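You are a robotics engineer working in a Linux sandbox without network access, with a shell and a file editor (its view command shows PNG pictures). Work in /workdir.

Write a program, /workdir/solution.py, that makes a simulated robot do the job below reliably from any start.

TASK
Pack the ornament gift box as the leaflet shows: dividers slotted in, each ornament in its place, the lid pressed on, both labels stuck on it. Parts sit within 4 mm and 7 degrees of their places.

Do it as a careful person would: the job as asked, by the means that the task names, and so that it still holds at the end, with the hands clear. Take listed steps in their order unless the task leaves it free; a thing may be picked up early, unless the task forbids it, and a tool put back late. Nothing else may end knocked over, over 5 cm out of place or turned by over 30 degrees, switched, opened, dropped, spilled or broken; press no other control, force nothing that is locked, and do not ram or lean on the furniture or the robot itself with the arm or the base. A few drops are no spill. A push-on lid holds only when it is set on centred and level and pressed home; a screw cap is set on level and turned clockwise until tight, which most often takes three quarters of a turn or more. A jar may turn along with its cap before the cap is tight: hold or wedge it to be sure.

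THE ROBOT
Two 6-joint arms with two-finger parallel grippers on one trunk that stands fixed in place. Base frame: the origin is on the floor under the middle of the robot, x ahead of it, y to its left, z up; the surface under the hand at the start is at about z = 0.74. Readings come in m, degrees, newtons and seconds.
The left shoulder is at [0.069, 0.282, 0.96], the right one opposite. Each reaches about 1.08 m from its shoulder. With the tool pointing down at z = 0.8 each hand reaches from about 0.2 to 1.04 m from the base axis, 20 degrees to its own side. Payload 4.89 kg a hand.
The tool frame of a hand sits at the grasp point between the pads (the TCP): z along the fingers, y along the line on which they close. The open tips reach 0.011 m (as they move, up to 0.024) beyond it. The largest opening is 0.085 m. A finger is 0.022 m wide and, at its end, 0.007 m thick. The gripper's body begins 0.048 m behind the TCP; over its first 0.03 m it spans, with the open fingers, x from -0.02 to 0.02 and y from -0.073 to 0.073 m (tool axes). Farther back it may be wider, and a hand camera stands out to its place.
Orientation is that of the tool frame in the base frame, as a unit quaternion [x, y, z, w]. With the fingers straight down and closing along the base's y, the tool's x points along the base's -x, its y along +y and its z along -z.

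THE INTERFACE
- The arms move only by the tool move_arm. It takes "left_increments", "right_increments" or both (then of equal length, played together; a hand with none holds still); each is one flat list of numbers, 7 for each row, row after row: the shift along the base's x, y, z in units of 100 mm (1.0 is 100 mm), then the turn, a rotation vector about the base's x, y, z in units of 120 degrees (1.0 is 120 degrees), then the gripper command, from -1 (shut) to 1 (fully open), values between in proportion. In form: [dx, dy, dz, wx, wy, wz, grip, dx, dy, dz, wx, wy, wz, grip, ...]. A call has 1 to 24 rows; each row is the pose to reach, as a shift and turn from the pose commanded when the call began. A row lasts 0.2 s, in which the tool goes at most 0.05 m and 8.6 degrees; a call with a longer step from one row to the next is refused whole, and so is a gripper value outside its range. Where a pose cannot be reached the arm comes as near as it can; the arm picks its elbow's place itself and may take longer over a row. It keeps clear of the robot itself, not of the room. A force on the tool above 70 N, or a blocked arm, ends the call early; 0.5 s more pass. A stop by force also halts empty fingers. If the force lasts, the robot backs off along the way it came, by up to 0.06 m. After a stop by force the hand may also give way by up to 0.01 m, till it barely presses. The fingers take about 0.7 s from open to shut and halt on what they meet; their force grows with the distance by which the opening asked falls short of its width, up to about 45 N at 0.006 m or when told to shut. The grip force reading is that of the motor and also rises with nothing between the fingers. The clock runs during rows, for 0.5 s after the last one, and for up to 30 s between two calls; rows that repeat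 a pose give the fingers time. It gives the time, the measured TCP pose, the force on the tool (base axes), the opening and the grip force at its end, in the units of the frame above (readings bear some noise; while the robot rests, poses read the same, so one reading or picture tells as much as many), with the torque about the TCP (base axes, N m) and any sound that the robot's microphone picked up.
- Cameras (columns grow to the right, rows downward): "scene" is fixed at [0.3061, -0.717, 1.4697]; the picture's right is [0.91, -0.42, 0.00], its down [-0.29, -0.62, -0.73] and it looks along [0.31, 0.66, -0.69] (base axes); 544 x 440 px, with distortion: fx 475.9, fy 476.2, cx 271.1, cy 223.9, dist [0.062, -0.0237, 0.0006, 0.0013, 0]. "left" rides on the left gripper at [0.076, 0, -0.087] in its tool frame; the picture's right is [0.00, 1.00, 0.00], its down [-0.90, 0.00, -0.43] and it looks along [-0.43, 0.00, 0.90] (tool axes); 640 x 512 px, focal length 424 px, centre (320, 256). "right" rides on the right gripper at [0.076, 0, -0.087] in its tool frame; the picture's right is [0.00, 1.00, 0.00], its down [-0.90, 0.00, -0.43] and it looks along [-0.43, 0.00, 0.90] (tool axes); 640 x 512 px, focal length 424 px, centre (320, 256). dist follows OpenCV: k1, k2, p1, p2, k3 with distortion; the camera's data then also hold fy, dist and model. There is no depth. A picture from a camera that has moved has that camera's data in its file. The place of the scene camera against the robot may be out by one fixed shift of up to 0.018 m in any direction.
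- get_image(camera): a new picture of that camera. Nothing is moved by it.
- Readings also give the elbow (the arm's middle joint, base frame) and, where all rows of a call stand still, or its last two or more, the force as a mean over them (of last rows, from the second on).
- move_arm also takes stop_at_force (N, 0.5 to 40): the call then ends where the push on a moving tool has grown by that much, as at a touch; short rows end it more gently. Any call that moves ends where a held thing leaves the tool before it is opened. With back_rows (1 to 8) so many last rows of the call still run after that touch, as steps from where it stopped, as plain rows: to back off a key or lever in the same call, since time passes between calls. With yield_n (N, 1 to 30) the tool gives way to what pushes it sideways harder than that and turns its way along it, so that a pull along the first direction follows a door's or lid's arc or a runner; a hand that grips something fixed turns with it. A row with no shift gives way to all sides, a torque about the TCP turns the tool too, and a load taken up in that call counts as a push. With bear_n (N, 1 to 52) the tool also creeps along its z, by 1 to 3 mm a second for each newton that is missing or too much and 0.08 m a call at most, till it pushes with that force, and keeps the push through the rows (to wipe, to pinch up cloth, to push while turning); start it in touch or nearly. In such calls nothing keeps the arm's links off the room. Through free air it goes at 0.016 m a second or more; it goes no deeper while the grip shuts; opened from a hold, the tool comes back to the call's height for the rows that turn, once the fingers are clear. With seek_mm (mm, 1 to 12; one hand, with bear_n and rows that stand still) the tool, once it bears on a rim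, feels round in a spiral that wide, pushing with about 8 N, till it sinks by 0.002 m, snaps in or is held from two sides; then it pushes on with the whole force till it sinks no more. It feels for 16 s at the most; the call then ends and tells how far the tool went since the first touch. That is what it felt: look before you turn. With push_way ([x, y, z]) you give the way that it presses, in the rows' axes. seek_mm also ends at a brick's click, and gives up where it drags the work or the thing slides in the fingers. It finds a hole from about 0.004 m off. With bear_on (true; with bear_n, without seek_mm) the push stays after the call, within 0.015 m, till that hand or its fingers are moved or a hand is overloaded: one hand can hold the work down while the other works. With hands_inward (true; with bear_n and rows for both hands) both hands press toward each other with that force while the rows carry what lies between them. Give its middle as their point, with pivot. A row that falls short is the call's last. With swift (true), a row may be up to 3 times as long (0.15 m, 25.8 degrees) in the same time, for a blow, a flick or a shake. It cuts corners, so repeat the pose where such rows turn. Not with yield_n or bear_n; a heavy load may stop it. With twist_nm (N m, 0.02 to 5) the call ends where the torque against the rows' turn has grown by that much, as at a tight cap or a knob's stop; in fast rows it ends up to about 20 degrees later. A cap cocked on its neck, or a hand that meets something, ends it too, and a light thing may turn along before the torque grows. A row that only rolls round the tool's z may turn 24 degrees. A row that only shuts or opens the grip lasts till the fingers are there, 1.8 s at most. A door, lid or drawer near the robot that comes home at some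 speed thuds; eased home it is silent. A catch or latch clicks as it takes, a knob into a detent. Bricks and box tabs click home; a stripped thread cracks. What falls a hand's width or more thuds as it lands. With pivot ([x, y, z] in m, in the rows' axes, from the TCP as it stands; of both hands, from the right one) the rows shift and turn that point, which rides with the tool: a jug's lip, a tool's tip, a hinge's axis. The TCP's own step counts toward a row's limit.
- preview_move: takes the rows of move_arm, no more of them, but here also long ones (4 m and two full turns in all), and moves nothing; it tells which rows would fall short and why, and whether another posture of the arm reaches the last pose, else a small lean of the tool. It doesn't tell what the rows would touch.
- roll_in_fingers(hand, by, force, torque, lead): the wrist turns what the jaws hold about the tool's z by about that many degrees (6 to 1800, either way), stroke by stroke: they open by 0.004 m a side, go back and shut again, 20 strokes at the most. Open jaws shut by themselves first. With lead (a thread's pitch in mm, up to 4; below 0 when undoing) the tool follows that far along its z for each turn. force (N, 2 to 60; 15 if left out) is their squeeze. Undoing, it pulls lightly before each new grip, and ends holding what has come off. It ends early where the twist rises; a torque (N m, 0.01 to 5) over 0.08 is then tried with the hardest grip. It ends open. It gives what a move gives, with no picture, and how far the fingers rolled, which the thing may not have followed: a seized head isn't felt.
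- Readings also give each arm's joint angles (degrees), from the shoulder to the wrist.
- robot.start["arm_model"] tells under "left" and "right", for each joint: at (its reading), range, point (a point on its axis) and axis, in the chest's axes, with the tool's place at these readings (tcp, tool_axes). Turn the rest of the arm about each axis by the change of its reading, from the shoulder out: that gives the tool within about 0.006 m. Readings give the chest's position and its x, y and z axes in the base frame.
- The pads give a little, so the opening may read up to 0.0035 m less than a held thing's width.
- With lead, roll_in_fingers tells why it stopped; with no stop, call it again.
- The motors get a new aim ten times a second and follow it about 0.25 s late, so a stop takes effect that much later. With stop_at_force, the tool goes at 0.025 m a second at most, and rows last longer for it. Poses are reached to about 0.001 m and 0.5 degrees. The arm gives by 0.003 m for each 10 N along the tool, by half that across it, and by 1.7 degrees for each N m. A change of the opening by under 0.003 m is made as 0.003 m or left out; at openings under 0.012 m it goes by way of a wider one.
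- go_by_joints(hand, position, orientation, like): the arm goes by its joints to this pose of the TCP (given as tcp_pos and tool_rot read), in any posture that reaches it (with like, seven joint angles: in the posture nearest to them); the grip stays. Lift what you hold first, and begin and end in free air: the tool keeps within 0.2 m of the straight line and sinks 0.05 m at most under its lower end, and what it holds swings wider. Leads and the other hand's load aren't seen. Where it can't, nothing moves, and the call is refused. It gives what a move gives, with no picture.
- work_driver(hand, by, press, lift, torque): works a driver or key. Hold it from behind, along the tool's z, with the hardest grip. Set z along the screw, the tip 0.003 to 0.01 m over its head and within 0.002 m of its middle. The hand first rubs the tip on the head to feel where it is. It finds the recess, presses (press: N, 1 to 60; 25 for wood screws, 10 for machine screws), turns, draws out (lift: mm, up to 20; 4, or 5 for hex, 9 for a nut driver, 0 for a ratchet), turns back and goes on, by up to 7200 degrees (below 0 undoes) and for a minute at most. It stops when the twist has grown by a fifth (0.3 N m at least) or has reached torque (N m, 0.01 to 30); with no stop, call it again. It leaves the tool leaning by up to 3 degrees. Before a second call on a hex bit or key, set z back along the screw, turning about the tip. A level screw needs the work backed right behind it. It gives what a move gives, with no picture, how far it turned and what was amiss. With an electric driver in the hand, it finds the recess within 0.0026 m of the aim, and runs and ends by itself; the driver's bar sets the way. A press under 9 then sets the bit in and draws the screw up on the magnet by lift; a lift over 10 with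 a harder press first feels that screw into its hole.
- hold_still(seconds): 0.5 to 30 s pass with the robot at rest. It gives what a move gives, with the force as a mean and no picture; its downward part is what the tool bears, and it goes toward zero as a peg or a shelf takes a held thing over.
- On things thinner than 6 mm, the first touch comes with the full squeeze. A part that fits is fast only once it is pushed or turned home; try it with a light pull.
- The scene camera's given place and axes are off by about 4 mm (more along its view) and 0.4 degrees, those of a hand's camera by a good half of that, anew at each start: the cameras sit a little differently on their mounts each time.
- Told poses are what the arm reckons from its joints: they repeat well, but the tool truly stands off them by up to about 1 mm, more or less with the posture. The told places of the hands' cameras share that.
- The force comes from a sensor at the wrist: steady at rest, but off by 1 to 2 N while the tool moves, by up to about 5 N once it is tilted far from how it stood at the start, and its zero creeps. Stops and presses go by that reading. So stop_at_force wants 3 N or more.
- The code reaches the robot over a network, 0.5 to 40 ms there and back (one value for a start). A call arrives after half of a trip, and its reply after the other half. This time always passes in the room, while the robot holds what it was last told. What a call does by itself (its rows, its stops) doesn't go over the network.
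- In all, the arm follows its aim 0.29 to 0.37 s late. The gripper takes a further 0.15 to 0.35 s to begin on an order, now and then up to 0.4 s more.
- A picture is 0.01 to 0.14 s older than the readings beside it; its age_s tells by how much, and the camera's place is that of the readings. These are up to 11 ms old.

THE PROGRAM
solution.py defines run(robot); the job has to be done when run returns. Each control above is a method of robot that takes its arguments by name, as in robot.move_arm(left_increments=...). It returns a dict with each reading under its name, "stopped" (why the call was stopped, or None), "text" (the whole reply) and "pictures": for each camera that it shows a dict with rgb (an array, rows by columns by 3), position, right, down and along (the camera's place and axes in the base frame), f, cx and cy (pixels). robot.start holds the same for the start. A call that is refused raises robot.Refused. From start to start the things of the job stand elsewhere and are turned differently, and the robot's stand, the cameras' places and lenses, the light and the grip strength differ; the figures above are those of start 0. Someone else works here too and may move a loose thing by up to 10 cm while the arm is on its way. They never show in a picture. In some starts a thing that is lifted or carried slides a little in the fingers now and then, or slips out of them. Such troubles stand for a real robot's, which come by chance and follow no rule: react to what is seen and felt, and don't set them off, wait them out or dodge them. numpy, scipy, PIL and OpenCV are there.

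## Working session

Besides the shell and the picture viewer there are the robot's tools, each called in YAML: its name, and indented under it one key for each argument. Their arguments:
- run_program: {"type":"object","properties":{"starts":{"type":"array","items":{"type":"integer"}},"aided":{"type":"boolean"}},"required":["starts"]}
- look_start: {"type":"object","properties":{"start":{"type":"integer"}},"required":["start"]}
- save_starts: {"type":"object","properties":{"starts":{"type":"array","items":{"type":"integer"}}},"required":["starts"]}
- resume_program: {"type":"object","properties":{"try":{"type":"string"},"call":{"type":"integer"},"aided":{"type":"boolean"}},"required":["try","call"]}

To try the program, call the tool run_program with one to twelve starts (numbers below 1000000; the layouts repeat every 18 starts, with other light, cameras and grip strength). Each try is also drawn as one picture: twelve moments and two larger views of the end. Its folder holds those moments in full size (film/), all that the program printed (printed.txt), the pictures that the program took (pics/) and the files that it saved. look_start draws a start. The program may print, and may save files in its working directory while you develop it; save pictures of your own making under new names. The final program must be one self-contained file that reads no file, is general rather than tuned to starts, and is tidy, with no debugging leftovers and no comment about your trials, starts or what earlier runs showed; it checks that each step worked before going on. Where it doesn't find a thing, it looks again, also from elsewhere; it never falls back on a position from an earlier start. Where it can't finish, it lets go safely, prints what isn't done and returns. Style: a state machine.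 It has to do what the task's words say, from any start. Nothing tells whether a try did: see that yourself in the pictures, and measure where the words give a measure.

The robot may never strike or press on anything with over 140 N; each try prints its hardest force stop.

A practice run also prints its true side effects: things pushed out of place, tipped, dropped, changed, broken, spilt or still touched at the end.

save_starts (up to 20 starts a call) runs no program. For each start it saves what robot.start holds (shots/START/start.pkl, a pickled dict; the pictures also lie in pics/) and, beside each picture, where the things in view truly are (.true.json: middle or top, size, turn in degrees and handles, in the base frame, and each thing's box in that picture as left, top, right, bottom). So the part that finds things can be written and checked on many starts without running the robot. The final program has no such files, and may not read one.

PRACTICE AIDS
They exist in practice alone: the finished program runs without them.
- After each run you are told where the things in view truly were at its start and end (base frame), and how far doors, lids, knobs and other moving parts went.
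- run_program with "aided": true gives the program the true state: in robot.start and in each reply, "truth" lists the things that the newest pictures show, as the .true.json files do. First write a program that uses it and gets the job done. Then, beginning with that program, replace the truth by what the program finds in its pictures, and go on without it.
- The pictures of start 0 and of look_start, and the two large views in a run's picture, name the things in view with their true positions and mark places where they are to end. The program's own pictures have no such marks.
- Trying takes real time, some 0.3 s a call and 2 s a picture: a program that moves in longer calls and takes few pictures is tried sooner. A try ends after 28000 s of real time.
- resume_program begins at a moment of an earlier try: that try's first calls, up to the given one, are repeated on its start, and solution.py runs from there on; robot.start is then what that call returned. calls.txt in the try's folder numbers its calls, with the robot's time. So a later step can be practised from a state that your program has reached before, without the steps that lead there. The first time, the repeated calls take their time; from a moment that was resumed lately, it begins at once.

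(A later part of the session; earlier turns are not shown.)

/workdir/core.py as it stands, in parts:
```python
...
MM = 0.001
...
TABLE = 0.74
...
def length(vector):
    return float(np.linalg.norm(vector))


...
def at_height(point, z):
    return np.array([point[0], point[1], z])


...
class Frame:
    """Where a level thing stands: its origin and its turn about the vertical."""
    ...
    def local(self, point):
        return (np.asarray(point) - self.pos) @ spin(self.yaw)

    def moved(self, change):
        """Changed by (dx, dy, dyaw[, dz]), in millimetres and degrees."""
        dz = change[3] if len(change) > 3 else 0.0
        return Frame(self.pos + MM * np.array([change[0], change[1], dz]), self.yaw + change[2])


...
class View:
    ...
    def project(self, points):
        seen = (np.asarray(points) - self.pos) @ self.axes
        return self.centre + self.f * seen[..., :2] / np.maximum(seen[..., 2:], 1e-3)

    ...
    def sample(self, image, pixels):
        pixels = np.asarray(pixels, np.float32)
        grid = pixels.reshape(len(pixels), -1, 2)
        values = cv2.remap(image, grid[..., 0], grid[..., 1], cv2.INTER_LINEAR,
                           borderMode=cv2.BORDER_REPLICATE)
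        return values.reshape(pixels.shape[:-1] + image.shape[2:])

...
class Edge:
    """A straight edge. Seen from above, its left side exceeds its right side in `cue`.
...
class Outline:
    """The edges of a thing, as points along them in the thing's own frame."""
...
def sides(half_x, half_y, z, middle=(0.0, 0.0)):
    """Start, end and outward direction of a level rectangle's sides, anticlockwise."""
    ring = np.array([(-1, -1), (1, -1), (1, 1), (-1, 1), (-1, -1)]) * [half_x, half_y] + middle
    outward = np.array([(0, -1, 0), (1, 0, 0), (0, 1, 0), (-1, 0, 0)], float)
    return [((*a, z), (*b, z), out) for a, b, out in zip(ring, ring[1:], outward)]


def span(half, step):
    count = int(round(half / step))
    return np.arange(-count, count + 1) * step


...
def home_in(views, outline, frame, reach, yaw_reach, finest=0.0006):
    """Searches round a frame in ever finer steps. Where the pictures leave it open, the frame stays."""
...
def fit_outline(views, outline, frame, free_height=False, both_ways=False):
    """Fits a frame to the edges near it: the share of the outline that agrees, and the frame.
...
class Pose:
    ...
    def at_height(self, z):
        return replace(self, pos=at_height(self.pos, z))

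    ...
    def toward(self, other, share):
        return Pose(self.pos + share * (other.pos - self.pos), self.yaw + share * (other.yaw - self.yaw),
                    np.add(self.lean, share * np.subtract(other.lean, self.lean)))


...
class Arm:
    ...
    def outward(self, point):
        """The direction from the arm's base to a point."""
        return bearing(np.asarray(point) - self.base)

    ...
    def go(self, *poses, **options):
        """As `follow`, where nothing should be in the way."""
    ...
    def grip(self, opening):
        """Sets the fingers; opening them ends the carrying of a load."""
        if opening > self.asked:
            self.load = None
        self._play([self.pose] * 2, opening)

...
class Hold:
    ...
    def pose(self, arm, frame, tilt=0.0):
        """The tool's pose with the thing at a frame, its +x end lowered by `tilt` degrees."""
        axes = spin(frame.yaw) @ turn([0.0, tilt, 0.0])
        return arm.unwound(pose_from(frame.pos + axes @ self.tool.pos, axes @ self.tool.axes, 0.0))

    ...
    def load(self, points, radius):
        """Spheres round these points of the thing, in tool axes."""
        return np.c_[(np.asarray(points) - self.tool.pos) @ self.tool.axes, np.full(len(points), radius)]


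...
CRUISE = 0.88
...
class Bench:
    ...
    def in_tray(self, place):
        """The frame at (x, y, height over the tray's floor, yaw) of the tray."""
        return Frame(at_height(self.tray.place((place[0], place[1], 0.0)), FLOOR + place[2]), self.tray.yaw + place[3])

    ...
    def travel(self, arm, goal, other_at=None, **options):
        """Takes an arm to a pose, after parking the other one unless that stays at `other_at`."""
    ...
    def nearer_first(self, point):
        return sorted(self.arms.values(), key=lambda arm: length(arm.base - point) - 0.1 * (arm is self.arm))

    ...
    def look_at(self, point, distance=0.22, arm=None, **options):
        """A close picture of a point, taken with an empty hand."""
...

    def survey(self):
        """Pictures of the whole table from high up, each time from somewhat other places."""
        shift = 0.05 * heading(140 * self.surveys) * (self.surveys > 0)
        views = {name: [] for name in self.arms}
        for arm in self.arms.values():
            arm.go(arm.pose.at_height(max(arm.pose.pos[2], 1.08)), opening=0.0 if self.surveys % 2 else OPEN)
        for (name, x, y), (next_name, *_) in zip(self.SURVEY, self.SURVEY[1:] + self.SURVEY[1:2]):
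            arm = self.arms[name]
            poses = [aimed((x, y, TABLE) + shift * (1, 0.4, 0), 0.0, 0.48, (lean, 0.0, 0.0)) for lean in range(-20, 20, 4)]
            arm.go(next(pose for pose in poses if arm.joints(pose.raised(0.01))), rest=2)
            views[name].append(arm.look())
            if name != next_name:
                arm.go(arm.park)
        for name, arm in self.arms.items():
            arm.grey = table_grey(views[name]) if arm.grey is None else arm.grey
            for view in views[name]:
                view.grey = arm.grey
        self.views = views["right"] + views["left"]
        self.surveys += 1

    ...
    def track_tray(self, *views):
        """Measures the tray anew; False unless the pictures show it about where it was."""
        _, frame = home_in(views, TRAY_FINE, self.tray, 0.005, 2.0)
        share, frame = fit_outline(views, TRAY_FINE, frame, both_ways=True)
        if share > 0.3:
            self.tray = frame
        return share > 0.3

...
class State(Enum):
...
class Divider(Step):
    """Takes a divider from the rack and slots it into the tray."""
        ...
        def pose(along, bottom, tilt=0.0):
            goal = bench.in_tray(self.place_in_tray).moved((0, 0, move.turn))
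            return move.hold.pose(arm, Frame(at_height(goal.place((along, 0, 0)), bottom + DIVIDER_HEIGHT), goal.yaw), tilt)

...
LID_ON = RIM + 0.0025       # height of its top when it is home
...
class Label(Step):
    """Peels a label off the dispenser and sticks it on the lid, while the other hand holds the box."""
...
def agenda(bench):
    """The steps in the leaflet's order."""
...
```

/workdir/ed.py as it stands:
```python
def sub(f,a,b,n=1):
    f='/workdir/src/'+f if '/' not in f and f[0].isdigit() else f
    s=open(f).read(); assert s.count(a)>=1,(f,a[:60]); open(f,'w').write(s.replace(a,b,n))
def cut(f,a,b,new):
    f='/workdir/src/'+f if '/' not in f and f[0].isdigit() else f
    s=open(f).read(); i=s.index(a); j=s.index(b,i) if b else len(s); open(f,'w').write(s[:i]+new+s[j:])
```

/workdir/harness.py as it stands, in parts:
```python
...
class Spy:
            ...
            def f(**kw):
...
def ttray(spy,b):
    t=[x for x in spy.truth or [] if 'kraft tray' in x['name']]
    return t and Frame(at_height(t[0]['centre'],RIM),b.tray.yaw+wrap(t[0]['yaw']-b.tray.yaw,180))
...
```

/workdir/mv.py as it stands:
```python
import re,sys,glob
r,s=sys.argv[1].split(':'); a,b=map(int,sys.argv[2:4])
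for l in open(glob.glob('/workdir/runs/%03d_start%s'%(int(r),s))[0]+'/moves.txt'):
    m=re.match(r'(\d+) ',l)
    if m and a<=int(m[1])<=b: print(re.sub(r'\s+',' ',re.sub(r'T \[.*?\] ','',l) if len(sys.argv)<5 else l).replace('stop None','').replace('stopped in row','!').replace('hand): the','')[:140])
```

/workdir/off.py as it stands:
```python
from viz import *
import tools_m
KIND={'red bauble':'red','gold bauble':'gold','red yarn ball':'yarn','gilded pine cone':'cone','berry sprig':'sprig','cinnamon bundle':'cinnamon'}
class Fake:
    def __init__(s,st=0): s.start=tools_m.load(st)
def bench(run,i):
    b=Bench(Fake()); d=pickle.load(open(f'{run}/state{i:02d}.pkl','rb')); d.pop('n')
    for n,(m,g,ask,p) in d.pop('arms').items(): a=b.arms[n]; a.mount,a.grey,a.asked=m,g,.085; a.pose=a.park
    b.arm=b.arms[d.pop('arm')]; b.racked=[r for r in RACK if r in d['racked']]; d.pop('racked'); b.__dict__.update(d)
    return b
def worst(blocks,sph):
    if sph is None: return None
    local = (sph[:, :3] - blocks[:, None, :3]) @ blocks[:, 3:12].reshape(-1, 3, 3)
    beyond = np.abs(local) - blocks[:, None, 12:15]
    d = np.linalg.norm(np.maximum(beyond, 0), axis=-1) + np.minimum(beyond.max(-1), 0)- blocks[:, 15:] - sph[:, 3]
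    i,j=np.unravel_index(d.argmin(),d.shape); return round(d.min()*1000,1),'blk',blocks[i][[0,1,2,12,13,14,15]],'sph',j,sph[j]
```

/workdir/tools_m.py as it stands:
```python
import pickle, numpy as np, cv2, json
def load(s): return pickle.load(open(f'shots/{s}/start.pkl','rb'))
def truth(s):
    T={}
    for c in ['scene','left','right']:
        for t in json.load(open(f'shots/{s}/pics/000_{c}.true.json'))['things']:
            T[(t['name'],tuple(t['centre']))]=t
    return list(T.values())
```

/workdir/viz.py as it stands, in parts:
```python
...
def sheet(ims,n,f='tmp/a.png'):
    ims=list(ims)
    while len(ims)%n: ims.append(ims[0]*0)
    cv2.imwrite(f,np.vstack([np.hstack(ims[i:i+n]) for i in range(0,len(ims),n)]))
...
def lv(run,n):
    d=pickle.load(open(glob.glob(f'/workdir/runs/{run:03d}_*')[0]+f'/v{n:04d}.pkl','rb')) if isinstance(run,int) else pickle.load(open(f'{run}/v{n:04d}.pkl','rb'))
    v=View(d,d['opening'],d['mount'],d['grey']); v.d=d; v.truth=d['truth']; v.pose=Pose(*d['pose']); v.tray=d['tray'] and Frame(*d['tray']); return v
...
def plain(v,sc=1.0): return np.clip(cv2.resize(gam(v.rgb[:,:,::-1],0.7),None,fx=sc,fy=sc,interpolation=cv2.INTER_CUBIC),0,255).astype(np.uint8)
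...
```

```bash
cd /workdir && python3 mv.py 052:0 46 57 | cut -c1-120; python3 lg.py 052:4 1 3 | cut -c1-600; python3 mv.py 052:4 44 56 | cut -c1-120; python3 - <<'E'
from viz import *
import os
def ns(R,a,b): return [int(f[1:5]) for f in sorted(os.listdir(R)) if f.startswith('v0') and a<=int(f[1:5])<=b]
R0,R4='runs/052_start0','runs/052_start4'
print(ns(R0,44,70),ns(R4,40,70))
v0=lv(R0,ns(R0,56,70)[0]); print([(x['name'],x['centre'],x['yaw'],x['tilt']) for x in v0.truth if 'long' in x['name']])
sheet([plain(v0,0.75),plain(lv(R4,ns(R4,48,70)[0]),0.75)],2)
E
```

```text
46 r t113 [794.5 -14.7 788.4] F [ 0.4 -0.3 0.1] w 2.9 rows 2  
47 r t114 [794.5 -14.7 788.4] F [ 0. -0.8 0.2] w 2.9 rows 2  
48 r t116 [794.5 -14.7 847.7] F [ 0.3 -0.7 -1.1] w 2.9 rows 6  
49 r t118 [673.7 -16.4 856.1] F [ 0.5 -0.3 0.7] w 2.9 rows 7  
51 r t120 [670.8 -65.9 856.8] F [ 0.1 -0.9 -0.5] w 2.9 rows 4  
53 r t121 [673.4 -15.9 856. ] F [ 0. -1.5 -0.5] w 2.9 rows 3  
54 r t122 [674.1 -11.1 840.2] F [ 0.1 -1.1 -0.1] w 2.9 rows 2  
55 r t124 [674.2 -10.9 827.9] F [-0.2 -0.6 -0.1] w 0.0 rows 4 stop 5 ! 4 (right  held thing left the tool; 
56 r t126 [673.8 -13.7 877.8] F [ 0.1 -1.6 -0.6] w 0.0 rows 5  
57 r t128 [674.5 -25.6 936. ] F [ 0.1 -0.7 -0.8] w 85.3 rows 6  
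===== 052_start4

#1 long divider  @38: ! 48 LEFT w 0.0; **the right arm LEFT; check>find @57; pk @67 right yaw 90 open 18 w 2.8; ok @88;
#2 1short divider  @88: pk @98 right lean 15 yaw 90 open 18 w 2.8; ok @116;
#3 2short divider  @116: pk @127 right lean 30 yaw 90 open 18 w 2.8; **it did not go all the way down; recover>place @137; **the tray was not where it had been; recover>place @146; place>check @156 TRAY[2.1 0.9 0.4]; ok @164;
44 r t103 [894.9 -61.8 823.8] F [-0.1 -0.4 1.1] w 18.0 rows 1  
45 r t106 [894.8 -61.7 788.6] F [-0.1 -0.2 0.6] w 18.0 rows 9 stop 6 
46 r t107 [894.8 -61.7 788.5] F [-0.4 -0.4 0.6] w 2.8 rows 2  
47 r t108 [894.8 -61.7 788.5] F [-0.4 -0.1 0.4] w 2.8 rows 2  
48 r t110 [895.2 -61.6 848.4] F [-0.1 0.7 -0.6] w 0.0 rows 6  ! 6 (right  held thing left the tool; 
49 r t112 [893.9 -61.9 897.5] F [-0.1 0.1 0.6] w 0.0 rows 5  
50 r t115 [581.7 -23.9 935.2] F [-0.4 1. 0.5] w 85.2 rows 11  
52 r t119 [557.3 -41.5 828.5] F [-0.2 -0.4 1.3] w 0.0 rows 13  
53 r t121 [557.5 -41.3 795. ] F [0.3 0.2 0.5] w 0.0 rows 9 stop 6 
54 r t122 [557.8 -41.2 828.8] F [ 0. 0.1 -0.3] w 0.0 rows 1  
55 r t124 [602.5 12.9 829.1] F [-0.8 0.4 0.1] w 0.0 rows 9  
56 r t127 [602. 12.5 794.8] F [-0.1 0.5 0.3] w 0.0 rows 9 stop 6 
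[50, 52, 58, 70] [40, 42, 51, 59, 61, 69]
[('long divider', [0.674, -0.012, 0.782], -93.0, 11)]
```

View /workdir/tmp/a.png

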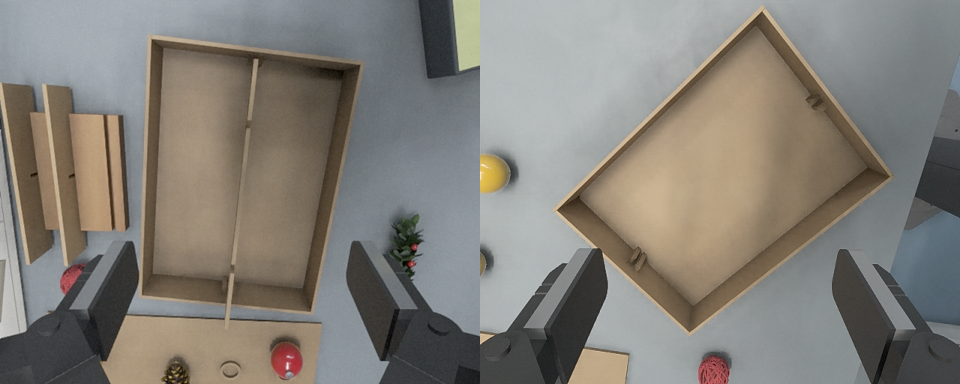

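```bash
cd /workdir; python3 - <<'E'
from ed import *
sub('40_bench.py','''    def survey(self):''','''    def look_round(self, point):
        """Slanting pictures of a point from four sides, as far as the arms can go."""
        arm, views = self.nearer_first(point)[0], []
        for yaw in arm.outward(point) + np.array([-135, -45, 45, 135]):
            with suppress(Trouble):
                views.append(self.look_at(point, 0.32, arm, slant=28, yaws=yaw + span(30, 15)))
        return views

    def survey(self):''')
E
sh build.sh; cat > solution.py <<'E'
import sys; sys.path.insert(0,'/workdir')
import harness, core
from core import *
def place(self):
    b,arm=self.bench,self.move.arm; rng=np.random.default_rng(int(abs(b.tray.pos[0])*1e6)+len(b.racked))
    goal=self.move.hold.pose(arm,b.in_tray(self.place_in_tray).moved((0,0,self.move.turn))).at_height(CRUISE-.02)
    a=arm.pose.at_height(CRUISE); p=a.toward(goal,rng.uniform(.1,1))
    b.travel(arm,p,rest=0); arm.grip(.03); arm.grip(.03)
    b.look_round(at_height(p.pos,TABLE+.015)); b.racked.remove(self.slot)
    return State.DONE
def run(robot):
    old=Divider.place; Divider.place=place
    try: harness.run(robot,last=3)
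    finally: Divider.place=old
E
python3 - <<'E'
from off import *
import os
ims=[]
for s in (2,4,5):
    R='runs/052_start%d'%s; b=bench(R,18); S=agenda(b)
    n=[int(f[1:5]) for f in sorted(os.listdir(R)) if f.startswith('v0')][-1]; v=lv(R,n); b.track_tray(v)
    T=Frame(at_height(b.tray.pos,LID_ON),b.tray.yaw+b.label_turn)
    xs=np.arange(-120,120,.4)*MM; ys=np.arange(-20,-90,-.4)*MM
    g=np.dstack([*np.meshgrid(xs,ys),np.zeros((len(ys),len(xs)))])
    im=gam(v.sample(v.rgb,v.project(T.place(g))),.7).clip(0,255).astype(np.uint8)[:,:,::-1].copy()
    for (x,y),w in zip(Label.PLACES,Label.WIDTHS):
        cv2.rectangle(im,(int((x-.025+.12)/.0004),int((-.02-y-w/2)/.0004)),(int((x+.025+.12)/.0004),int((-.02-y+w/2)/.0004)),(0,255,0),1)
    ims.append(im)
sheet(ims,1)
E
for s in 2 4 5; do python3 lg.py 052:$s 17 18 | cut -c1-260; done
```

```text
===== 052_start2

#17 price label  @439: pk @449 left lean 45 yaw 103 open 33 w 0.3; place>check @477 TRAY[0.2 -2.2 -0.4]; ok @480 seen 0.77 [6 -1.9 0 ] 0.0;
#18 caution label  @480: pk @493 left lean 38 yaw 103 open 36 w 0.3; place>check @526 TRAY[-1.3 2.4 1.7]; ok @529 seen 0.81 [6 5 0.] 1.7;Not done: the second red bauble (it seems to be 6 mm and 0 degrees off its place); the price label (it seems to be 6 mm and
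===== 052_start4

#17 price label  @475: pk @484 right lean 45 yaw 60 open 33 w 0.4; place>check @511 TRAY[2.2 -1.1 -0.3]; ok @514 seen 0.81 [5.4 -0.6 0 ] 0.0;
#18 caution label  @514: pk @523 right lean 45 yaw 59 open 33 w 0.4; place>check @551 TRAY[1.6 -0 -0.1]; ok @554 seen 0.62 [1.1 -1.2 0 ] 0.0;Not done: the second red bauble (it seems to be 4 mm and 0 degrees off its place); the second cinnamon bundle (no arm c
===== 052_start5

#17 price label  @584: pk @593 right lean 45 yaw 70 open 33 w 0.4; place>check @621 TRAY[-0.1 -2.1 0.1]; ok @624 seen 0.67 [-2.7 -3.2 0 ] -1.2;
#18 caution label  @624: pk @634 left lean 45 yaw 69 open 33 w 0.4; place>check @662 TRAY[-0.7 -1.8 0 ]; ok @665 seen 0.80 [0.8 -1.7 0 ] -1.3;Not done: the price label (it seems to be 4 mm and 1 degrees off its place);calls 667 pics 147 t 1332.0;
```

View /workdir/tmp/a.png

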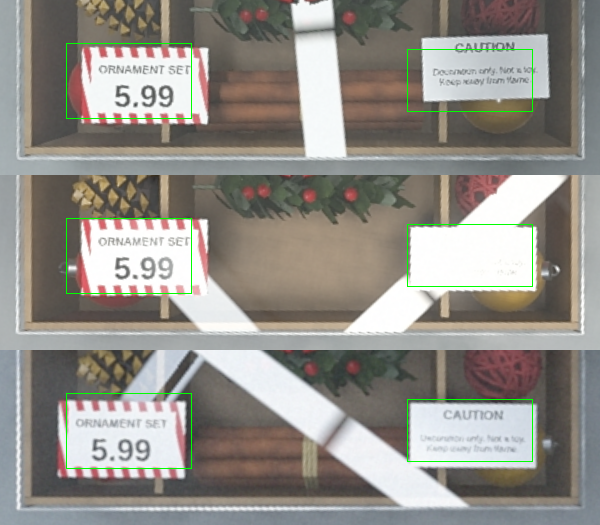

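```bash
cd /workdir && python3 mv.py 052:2 445 472 | grep " l " | cut -c1-100; echo; python3 mv.py 052:4 481 503 | grep " r " | cut -c1-100|head -14; python3 - <<'E'
from off import *
import os
ims=[]
for s,a,b in ((2,445,460),(2,489,505),(4,480,495),(4,519,535),(5,589,605),(1,0,0)):
    R='runs/052_start%d'%s
    ns=[int(f[1:5]) for f in sorted(os.listdir(R)) if f.startswith('v0') and a<=int(f[1:5])<=b]
    if ns: print(s,ns); ims+=[plain(lv(R,n),1.0)[130:390,220:420] for n in (ns[1],ns[-1])]
sheet(ims[0::2]+ims[1::2],5)
E
```

```text
446 l t830 [ 452.7 -240.9 797.9] F [-1.2 0.4 -2.3] w 32.6 rows 8 stop 5 
447 l t832 [ 452.6 -240.9 797.9] F [-1.4 0.3 -2.1] w 0.3 rows 2  
448 l t835 [ 453.1 -241.3 847.8] F [-1.3 0.2 -2.4] w 0.3 rows 12  
450 l t840 [527.7 -2.6 880.1] F [ 0.4 -0.4 1.2] w 0.3 rows 22  
451 l t843 [548.9 65.8 868.4] F [-0.1 -0.7 1.7] w 0.3 rows 9  
457 l t853 [549.2 68.1 848.6] F [-0.1 -0.4 2.1] w 0.3 rows 1  
458 l t857 [539. 69.2 815. ] F [ 0.5 -0.1 0.4] w 0.3 rows 15  
459 l t858 [539.1 69.1 811.5] F [0.4 0. 1.1] w 0.3 rows 7 stop 8 ! 5 (left  force on the tool change
460 l t859 [539. 68.9 812.7] F [ 0.5 -0.3 0.2] w 0.3 rows 2  
461 l t861 [538.7 68.9 812.7] F [-0.1 0.2 0.8] w 6.8 rows 2  
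462 l t862 [538.6 68.9 812.8] F [-0.1 -0.3 1. ] w 13.6 rows 2  
463 l t864 [538.5 68.9 812.9] F [-0.1 0. 0.7] w 19.7 rows 2  
464 l t865 [538.5 68.9 813. ] F [-0.1 0.3 0.9] w 27.5 rows 2  
465 l t867 [539.2 69.4 813.1] F [-0.2 0. 1. ] w 35.7 rows 2  
466 l t868 [539.7 68.6 813.2] F [0. 0.2 0.3] w 45.6 rows 2  
467 l t870 [538.9 68.8 832.8] F [ 0. -0.4 0.5] w 45.6 rows 8  
468 l t872 [530.6 69.8 822.5] F [0.1 0.2 1. ] w 26.9 rows 5  
469 l t875 [530.6 69.5 810.2] F [0.3 0. 2. ] w 26.9 rows 11 stop 10 ! 11 (left  force on the tool ch
470 l t876 [531. 70.3 820.9] F [-0.1 0.1 0.5] w 26.9 rows 4  
471 l t878 [530.8 70.2 821.9] F [-0.2 -0.2 0.4] w 0.0 rows 5  
472 l t881 [531.3 69.5 810.1] F [0.2 0.3 2. ] w 0.0 rows 11 stop 10 ! 11 (left  force on the tool ch

481 r t874 [ 709.8 -264.6 797.5] F [-0.6 1.7 0.2] w 32.4 rows 8 stop 5 
482 r t876 [ 709.8 -264.6 797.6] F [-0.7 0.6 0.3] w 0.4 rows 2  
483 r t879 [ 709.8 -264.8 847.4] F [-0.5 1.1 -0.4] w 0.4 rows 12  
485 r t882 [ 543. -103.6 868. ] F [0. 0.2 0.5] w 0.4 rows 15  
491 r t893 [ 544.9 -104.3 848.5] F [0.6 0.4 0.8] w 0.4 rows 1  
492 r t896 [552.1 -96.1 816.1] F [2. 2.8 3.1] w 0.4 rows 15  
493 r t898 [551.7 -95.8 811.9] F [1.4 1.8 0.3] w 0.4 rows 7 stop 8 ! 6 (right  force on the tool cha
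494 r t899 [552. -96.4 812.9] F [ 1.1 3.2 -1.4] w 0.4 rows 2  
495 r t901 [551.9 -96.7 813.3] F [0.2 0.9 0.2] w 8.0 rows 2  
496 r t902 [551.6 -96.7 812.6] F [-0.3 0.5 0.5] w 14.0 rows 2  
497 r t904 [551.5 -96.6 812.5] F [-0.4 0.4 0.5] w 20.0 rows 2  
498 r t905 [551.3 -96.7 812.7] F [-0.2 0.4 0.5] w 28.0 rows 2  
499 r t906 [551.2 -96.6 812.8] F [-0.2 0.6 0.1] w 36.0 rows 2  
500 r t908 [551.1 -96.6 813. ] F [-0.5 0.7 0.5] w 46.0 rows 2  
2 [445, 449, 452, 456]
2 [489, 493, 496, 498, 500, 505]
4 [480, 484, 486, 490]
4 [519, 523, 525, 530]
5 [589, 593, 596, 600]
```

View /workdir/tmp/a.png

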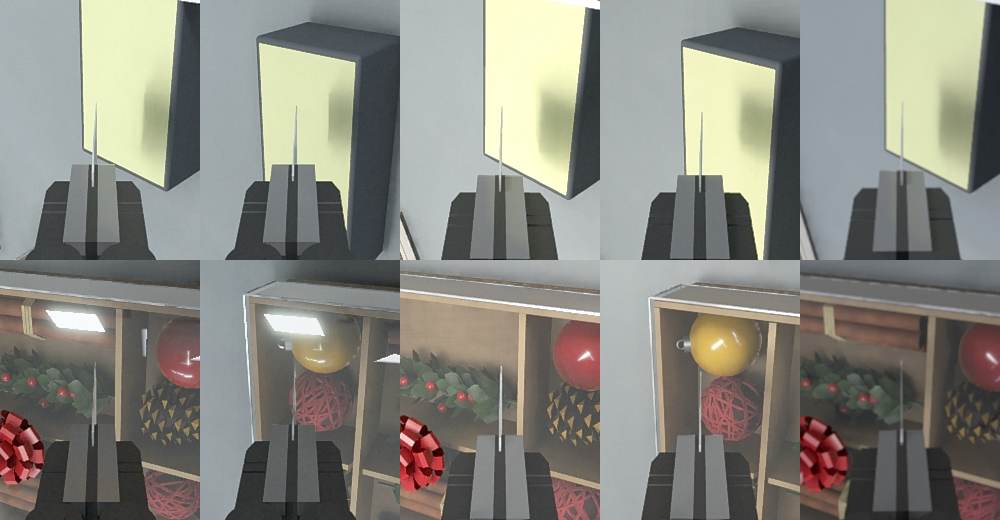

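```bash
cd /workdir && cat > t_tray.py <<'E'
from off import *
import os,collections
np.set_printoptions(precision=1)
def tops():
    E=[]
    for a,b,_ in sides(0.105,0.0015,-0.004)[::2]: E.append(Edge(a,b,LIGHTER))
    for x in (-.0573,.0573):
        for a,b,_ in sides(0.0015,0.075,-0.004,(x,0))[1::2]: E.append(Edge(a,b,LIGHTER))
    return E
inner=[Edge(a, b, -LIGHTER, -out) for a, b, out in sides(0.109, 0.079, 0.0)]
fine=TRAY_SHAPE[:4]+[Edge(a, b, LIGHTER, out) for a, b, out in sides(0.112, 0.082, 0.0)]+inner
O={'fine':TRAY_FINE,'full':Outline(fine+tops()),'inner':Outline(inner+tops())}
res=collections.defaultdict(list); rng=np.random.default_rng(0)
for R in sorted(glob.glob('runs/052_start[12458]')):
  for f in sorted(os.listdir(R)):
    if not f.startswith('v0'): continue
    d=pickle.load(open(R+'/'+f,'rb')); name,st=d['tag']
    if 'divider' in name or 'looking' in name or st not in('place','check'): continue
    v=lv(R,int(f[1:5])); T=ttray(v)
    if not T or length(v.pos-T.pos)>.35: continue
    g=('label' if 'label' in name else 'lid' if 'lid' in name else 'orn')+' '+st
    if g.startswith('orn') and rng.random()>.35: continue
    s0=T.moved(rng.normal(0,[1,1,.3]))
    for k,o in O.items():
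        sh,fr=fit_outline([v],o,home_in([v],o,s0,.005,2.)[1],both_ways=True)
        res[g,k].append([sh,*T.local(fr.pos)[:2]*1000,fr.yaw-T.yaw])
for (g,k),r in sorted(res.items()):
    r=np.array(r); ok=r[:,0]>.3; e=np.hypot(r[:,1],r[:,2])
    print(g,k,len(r),'ok',ok.sum(),'share %.2f'%np.median(r[:,0]),'rms %.2f max %.1f yaw %.2f'%(np.sqrt((e[ok]**2).mean()),e[ok].max(),r[ok,3].std()),'all max %.1f'%e.max())
E
python3 t_tray.py
```

```text
label check fine 11 ok 10 share 0.93 rms 1.06 max 1.6 yaw 0.18 all max 1.6
label check full 11 ok 11 share 0.64 rms 1.17 max 1.9 yaw 0.17 all max 1.9
label check inner 11 ok 11 share 0.59 rms 1.31 max 2.1 yaw 0.18 all max 2.1
label place fine 20 ok 20 share 0.73 rms 1.69 max 2.9 yaw 0.39 all max 2.9
label place full 20 ok 14 share 0.40 rms 1.73 max 2.6 yaw 0.25 all max 2.6
label place inner 20 ok 20 share 0.68 rms 1.82 max 3.1 yaw 0.20 all max 3.1
lid check fine 5 ok 5 share 0.94 rms 1.35 max 1.9 yaw 0.21 all max 1.9
lid check full 5 ok 5 share 0.71 rms 1.46 max 2.0 yaw 0.21 all max 2.0
lid check inner 5 ok 5 share 0.62 rms 1.57 max 2.2 yaw 0.20 all max 2.2
lid place fine 10 ok 10 share 0.81 rms 1.47 max 1.8 yaw 0.25 all max 1.8
lid place full 10 ok 9 share 0.46 rms 1.54 max 1.8 yaw 0.24 all max 2.4
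lid place inner 10 ok 9 share 0.40 rms 2.03 max 2.9 yaw 0.26 all max 2.9
orn check fine 31 ok 31 share 1.00 rms 0.91 max 2.3 yaw 0.27 all max 2.3
orn check full 31 ok 29 share 0.59 rms 1.15 max 2.2 yaw 0.30 all max 2.2
orn check inner 31 ok 28 share 0.40 rms 1.30 max 2.3 yaw 0.31 all max 2.5
orn place fine 23 ok 19 share 0.81 rms 0.88 max 1.9 yaw 0.26 all max 1.9
orn place full 23 ok 21 share 0.45 rms 1.20 max 2.1 yaw 0.32 all max 2.4
orn place inner 23 ok 22 share 0.50 rms 1.52 max 3.0 yaw 0.35 all max 3.0
```

run_program:
  starts: [9,10,11,12,13,14]
  aided: true

```text
start 9: the program ran to its end; ended at 214 s after 104 calls; force stops 0; side effects: none; picture: runs/053_start9/film.png
truly, at the start (base frame, m): large kraft tray middle [0.579, -0.052, 0.762], turned 3.0 degrees; long divider middle [0.774, -0.123, 0.764], turned -108.0 degrees; short divider middle [0.806, -0.133, 0.764], turned -108.0 degrees; short divider middle [0.839, -0.143, 0.764], turned -108.0 degrees; red bauble middle [0.586, 0.366, 0.764], turned -52.0 degrees; red bauble middle [0.85, 0.432, 0.76], turned -161.0 degrees; gold bauble middle [0.624, 0.152, 0.76], turned 83.0 degrees; gold bauble middle [0.496, 0.169, 0.76], turned -129.0 degrees; red yarn ball middle [0.748, 0.091, 0.756], turned -80.0 degrees; red yarn ball middle [0.589, 0.167, 0.76], turned -90.0 degrees; gilded pine cone middle [0.723, 0.32, 0.759], turned 180.0 degrees; gilded pine cone middle [0.723, 0.2, 0.759], turned 0.0 degrees; berry sprig middle [0.914, 0.316, 0.754], turned -24.0 degrees; cinnamon bundle middle [0.787, 0.323, 0.756], turned -74.0 degrees; berry sprig middle [0.778, 0.198, 0.758], turned 0.0 degrees; cinnamon bundle middle [0.837, 0.197, 0.756], turned -90.0 degrees
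truly, at the end (base frame, m): large kraft tray middle [0.579, -0.052, 0.762], turned 3.0 degrees; long divider middle [0.601, -0.043, 0.768], turned -166.0 degrees; short divider middle [0.711, -0.087, 0.758], turned -96.0 degrees; short divider middle [0.541, -0.054, 0.758], turned -83.0 degrees; red bauble middle [0.586, 0.366, 0.764], turned -52.0 degrees; red bauble middle [0.85, 0.432, 0.76], turned -161.0 degrees; gold bauble middle [0.624, 0.152, 0.76], turned 83.0 degrees; gold bauble middle [0.496, 0.169, 0.76], turned -129.0 degrees; red yarn ball middle [0.748, 0.091, 0.756], turned -80.0 degrees; red yarn ball middle [0.589, 0.167, 0.76], turned -90.0 degrees; gilded pine cone middle [0.723, 0.32, 0.759], turned 180.0 degrees; gilded pine cone middle [0.723, 0.2, 0.759], turned 0.0 degrees; berry sprig middle [0.914, 0.316, 0.754], turned -24.0 degrees; cinnamon bundle middle [0.787, 0.323, 0.756], turned -74.0 degrees; berry sprig middle [0.778, 0.198, 0.758], turned 0.0 degrees; cinnamon bundle middle [0.837, 0.197, 0.756], turned -90.0 degrees
The box is packed.
calls 104 pics 33 t 213.6

start 10: the program ran to its end; ended at 212 s after 104 calls; force stops 0; side effects: none; picture: runs/053_start10/film.png
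truly, at the start (base frame, m): large kraft tray middle [0.525, -0.004, 0.762], turned 124.0 degrees; long divider middle [0.814, 0.046, 0.764], turned -111.0 degrees; short divider middle [0.846, 0.034, 0.764], turned -111.0 degrees; short divider middle [0.878, 0.022, 0.764], turned -111.0 degrees; red bauble middle [0.514, 0.184, 0.76], turned -7.0 degrees; red bauble middle [0.738, -0.014, 0.76], turned 80.0 degrees; gold bauble middle [0.907, 0.21, 0.764], turned -176.0 degrees; gold bauble middle [0.729, 0.133, 0.76], turned 116.0 degrees; red yarn ball middle [0.849, 0.233, 0.76], turned 60.0 degrees; red yarn ball middle [1.006, 0.402, 0.756], turned 176.0 degrees; gilded pine cone middle [0.773, 0.37, 0.759], turned 180.0 degrees; gilded pine cone middle [0.773, 0.25, 0.759], turned 0.0 degrees; berry sprig middle [0.775, 0.462, 0.757], turned -170.0 degrees; cinnamon bundle middle [0.624, 0.433, 0.756], turned -2.0 degrees; berry sprig middle [1.003, 0.325, 0.754], turned -111.0 degrees; cinnamon bundle middle [0.926, 0.47, 0.752], turned -163.0 degrees
truly, at the end (base frame, m): large kraft tray middle [0.525, -0.004, 0.762], turned 124.0 degrees; long divider middle [0.766, 0.029, 0.741], turned -89.0 degrees; short divider middle [0.808, 0.034, 0.772], turned -115.0 degrees; short divider middle [0.604, -0.027, 0.775], turned -138.0 degrees; red bauble middle [0.514, 0.184, 0.76], turned -7.0 degrees; red bauble middle [0.672, -0.044, 0.757], turned -159.0 degrees; gold bauble middle [0.907, 0.21, 0.764], turned -176.0 degrees; gold bauble middle [0.688, 0.125, 0.756], turned 93.0 degrees; red yarn ball middle [0.849, 0.233, 0.76], turned 60.0 degrees; red yarn ball middle [1.006, 0.402, 0.756], turned 176.0 degrees; gilded pine cone middle [0.773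, 0.37, 0.759], turned 180.0 degrees; gilded pine cone middle [0.773, 0.25, 0.759], turned 0.0 degrees; berry sprig middle [0.775, 0.462, 0.757], turned -170.0 degrees; cinnamon bundle middle [0.624, 0.433, 0.756], turned -2.0 degrees; berry sprig middle [1.003, 0.325, 0.754], turned -111.0 degrees; cinnamon bundle middle [0.926, 0.47, 0.752], turned -163.0 degrees
The box is packed.
calls 104 pics 33 t 211.7

start 11: the program ran to its end; ended at 217 s after 105 calls; force stops 0; side effects: none; picture: runs/053_start11/film.png
truly, at the start (base frame, m): large kraft tray middle [0.426, -0.063, 0.762], turned 175.0 degrees; long divider middle [0.667, -0.069, 0.764], turned -70.0 degrees; short divider middle [0.699, -0.058, 0.764], turned -70.0 degrees; short divider middle [0.731, -0.046, 0.764], turned -70.0 degrees; red bauble middle [0.413, 0.112, 0.76], turned -166.0 degrees; red bauble middle [0.532, 0.163, 0.764], turned -172.0 degrees; gold bauble middle [0.514, 0.446, 0.76], turned -75.0 degrees; gold bauble middle [0.353, 0.32, 0.76], turned 82.0 degrees; red yarn ball middle [0.532, 0.071, 0.756], turned 90.0 degrees; red yarn ball middle [0.354, 0.173, 0.756], turned -77.0 degrees; gilded pine cone middle [0.623, 0.32, 0.759], turned 180.0 degrees; gilded pine cone middle [0.623, 0.2, 0.759], turned 0.0 degrees; berry sprig middle [0.678, 0.324, 0.758], turned 0.0 degrees; cinnamon bundle middle [0.764, 0.305, 0.756], turned -137.0 degrees; berry sprig middle [0.622, 0.07, 0.754], turned -92.0 degrees; cinnamon bundle middle [0.742, 0.162, 0.756], turned 122.0 degrees
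truly, at the end (base frame, m): large kraft tray middle [0.426, -0.063, 0.762], turned 175.0 degrees; long divider middle [0.571, -0.064, 0.741], turned -103.0 degrees; short divider middle [0.613, -0.066, 0.744], turned -54.0 degrees; short divider middle [0.638, -0.054, 0.751], turned -79.0 degrees; red bauble middle [0.413, 0.112, 0.76], turned -166.0 degrees; red bauble middle [0.532, 0.163, 0.764], turned -172.0 degrees; gold bauble middle [0.514, 0.446, 0.76], turned -75.0 degrees; gold bauble middle [0.353, 0.32, 0.76], turned 82.0 degrees; red yarn ball middle [0.532, 0.071, 0.756], turned 90.0 degrees; red yarn ball middle [0.354, 0.173, 0.756], turned -77.0 degrees; gilded pine cone middle [0.623, 0.32, 0.759], turned 180.0 degrees; gilded pine cone middle [0.623, 0.2, 0.759], turned 0.0 degrees; berry sprig middle [0.678, 0.324, 0.758], turned 0.0 degrees; cinnamon bundle middle [0.764, 0.305, 0.756], turned -137.0 degrees; berry sprig middle [0.622, 0.07, 0.754], turned -92.0 degrees; cinnamon bundle middle [0.742, 0.162, 0.756], turned 122.0 degrees
The box is packed.
calls 105 pics 33 t 216.6

start 12: the program ran to its end; ended at 221 s after 105 calls; force stops 0; side effects: none; picture: runs/053_start12/film.png
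truly, at the start (base frame, m): large kraft tray middle [0.553, -0.073, 0.762], turned 82.0 degrees; long divider middle [0.753, -0.077, 0.764], turned -57.0 degrees; short divider middle [0.781, -0.059, 0.764], turned -57.0 degrees; short divider middle [0.81, -0.04, 0.764], turned -57.0 degrees; red bauble middle [0.799, 0.216, 0.764], turned -15.0 degrees; red bauble middle [0.663, 0.16, 0.764], turned -114.0 degrees; gold bauble middle [0.492, 0.35, 0.76], turned 162.0 degrees; gold bauble middle [0.689, 0.097, 0.76], turned 99.0 degrees; red yarn ball middle [0.627, 0.083, 0.756], turned -54.0 degrees; red yarn ball middle [0.512, 0.086, 0.756], turned 105.0 degrees; gilded pine cone middle [0.723, 0.32, 0.759], turned 180.0 degrees; gilded pine cone middle [0.723, 0.2, 0.759], turned 0.0 degrees; berry sprig middle [0.821, 0.439, 0.754], turned -106.0 degrees; cinnamon bundle middle [0.933, 0.231, 0.752], turned -3.0 degrees; berry sprig middle [0.815, 0.142, 0.758], turned 103.0 degrees; cinnamon bundle middle [0.953, 0.317, 0.752], turned 2.0 degrees
truly, at the end (base frame, m): large kraft tray middle [0.553, -0.073, 0.762], turned 82.0 degrees; long divider middle [0.667, -0.097, 0.778], turned 6.0 degrees; short divider middle [0.614, -0.045, 0.776], turned -25.0 degrees; short divider middle [0.612, -0.108, 0.809], turned -20.0 degrees; red bauble middle [0.799, 0.216, 0.764], turned -15.0 degrees; red bauble middle [0.663, 0.16, 0.764], turned -114.0 degrees; gold bauble middle [0.689, 0.097, 0.76], turned 99.0 degrees; red yarn ball middle [0.627, 0.083, 0.756], turned -54.0 degrees; red yarn ball middle [0.512, 0.086, 0.756], turned 105.0 degrees; gilded pine cone middle [0.723, 0.32, 0.759], turned 180.0 degrees; gilded pine cone middle [0.723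, 0.2, 0.759], turned 0.0 degrees; berry sprig middle [0.815, 0.142, 0.758], turned 103.0 degrees; striped price label middle [0.511, -0.253, 0.78], turned 8.0 degrees; plain caution label middle [0.52, -0.316, 0.78], turned 8.0 degrees; clear rosette lid middle [0.827, -0.424, 0.766], turned 33.0 degrees; label dispenser middle [0.54, -0.281, 0.76], turned -82.0 degrees
The box is packed.
calls 105 pics 33 t 220.8

start 13: the program ran to its end; ended at 200 s after 103 calls; force stops 0; side effects: none; picture: runs/053_start13/film.png
truly, at the start (base frame, m): large kraft tray middle [0.621, 0.005, 0.762], turned 77.0 degrees; long divider middle [0.78, 0.03, 0.764], turned -106.0 degrees; short divider middle [0.813, 0.02, 0.764], turned -106.0 degrees; short divider middle [0.846, 0.011, 0.764], turned -106.0 degrees; red bauble middle [0.659, 0.482, 0.764], turned 12.0 degrees; red bauble middle [0.482, 0.218, 0.76], turned -92.0 degrees; gold bauble middle [0.718, 0.179, 0.76], turned -129.0 degrees; gold bauble middle [0.736, 0.472, 0.764], turned -173.0 degrees; red yarn ball middle [0.573, 0.517, 0.756], turned 41.0 degrees; red yarn ball middle [0.635, 0.344, 0.76], turned -179.0 degrees; gilded pine cone middle [0.773, 0.42, 0.759], turned 180.0 degrees; gilded pine cone middle [0.773, 0.3, 0.759], turned 0.0 degrees; berry sprig middle [0.615, 0.176, 0.754], turned 77.0 degrees; cinnamon bundle middle [0.953, 0.466, 0.754], turned -21.0 degrees; berry sprig middle [0.869, 0.265, 0.758], turned 57.0 degrees; cinnamon bundle middle [0.982, 0.365, 0.752], turned -119.0 degrees
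truly, at the end (base frame, m): large kraft tray middle [0.621, 0.005, 0.762], turned 77.0 degrees; long divider middle [0.671, 0.024, 0.773], turned -136.0 degrees; short divider middle [0.636, 0.028, 0.767], turned 168.0 degrees; short divider middle [0.649, -0.02, 0.772], turned -167.0 degrees; red bauble middle [0.659, 0.482, 0.764], turned 12.0 degrees; red bauble middle [0.482, 0.218, 0.76], turned -92.0 degrees; gold bauble middle [0.718, 0.179, 0.76], turned -129.0 degrees; gold bauble middle [0.736, 0.472, 0.764], turned -173.0 degrees; red yarn ball middle [0.573, 0.517, 0.756], turned 41.0 degrees; red yarn ball middle [0.635, 0.344, 0.76], turned -179.0 degrees; gilded pine cone middle [0.773, 0.42, 0.759], turned 180.0 degrees; gilded pine cone middle [0.773, 0.3, 0.759], turned 0.0 degrees; berry sprig middle [0.615, 0.176, 0.754], turned 77.0 degrees; cinnamon bundle middle [0.953, 0.466, 0.754], turned -21.0 degrees; berry sprig middle [0.869, 0.265, 0.758], turned 57.0 degrees; cinnamon bundle middle [0.982, 0.365, 0.752], turned -119.0 degrees
The box is packed.
calls 103 pics 33 t 200.1

start 14: the program ran to its end; ended at 221 s after 105 calls; force stops 0; side effects: none; picture: runs/053_start14/film.png
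truly, at the start (base frame, m): large kraft tray middle [0.606, -0.061, 0.762], turned 110.0 degrees; long divider middle [0.848, -0.025, 0.764], turned -90.0 degrees; short divider middle [0.882, -0.025, 0.764], turned -90.0 degrees; short divider middle [0.916, -0.025, 0.764], turned -90.0 degrees; red bauble middle [0.422, 0.11, 0.76], turned -156.0 degrees; red bauble middle [0.691, 0.168, 0.764], turned 8.0 degrees; gold bauble middle [0.886, 0.089, 0.76], turned -74.0 degrees; gold bauble middle [0.641, 0.144, 0.764], turned -85.0 degrees; red yarn ball middle [0.638, 0.444, 0.756], turned 102.0 degrees; red yarn ball middle [0.53, 0.136, 0.756], turned -120.0 degrees; gilded pine cone middle [0.775, 0.319, 0.759], turned -178.0 degrees; gilded pine cone middle [0.779, 0.199, 0.759], turned 2.0 degrees; berry sprig middle [0.501, 0.316, 0.754], turned -98.0 degrees; cinnamon bundle middle [0.932, 0.36, 0.755], turned -24.0 degrees; berry sprig middle [0.793, 0.1, 0.757], turned 23.0 degrees; cinnamon bundle middle [0.892, 0.223, 0.756], turned -92.0 degrees
truly, at the end (base frame, m): large kraft tray middle [0.606, -0.061, 0.762], turned 110.0 degrees; long divider middle [0.735, -0.043, 0.758], turned -81.0 degrees; short divider middle [0.671, -0.008, 0.79], turned -162.0 degrees; short divider middle [0.801, -0.053, 0.751], turned -47.0 degrees; red bauble middle [0.691, 0.168, 0.764], turned 8.0 degrees; gold bauble middle [0.886, 0.089, 0.76], turned -74.0 degrees; gold bauble middle [0.641, 0.144, 0.764], turned -85.0 degrees; red yarn ball middle [0.638, 0.444, 0.756], turned 102.0 degrees; red yarn ball middle [0.53, 0.136, 0.756], turned -120.0 degrees; gilded pine cone middle [0.775, 0.319, 0.759], turned -178.0 degrees; gilded pine cone middle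 [0.779, 0.199, 0.759], turned 2.0 degrees; berry sprig middle [0.501, 0.316, 0.754], turned -98.0 degrees; cinnamon bundle middle [0.932, 0.36, 0.755], turned -24.0 degrees; berry sprig middle [0.793, 0.1, 0.757], turned 23.0 degrees; cinnamon bundle middle [0.892, 0.223, 0.756], turned -92.0 degrees; striped price label middle [0.613, -0.281, 0.78], turned 19.0 degrees
The box is packed.
calls 105 pics 33 t 220.6
```

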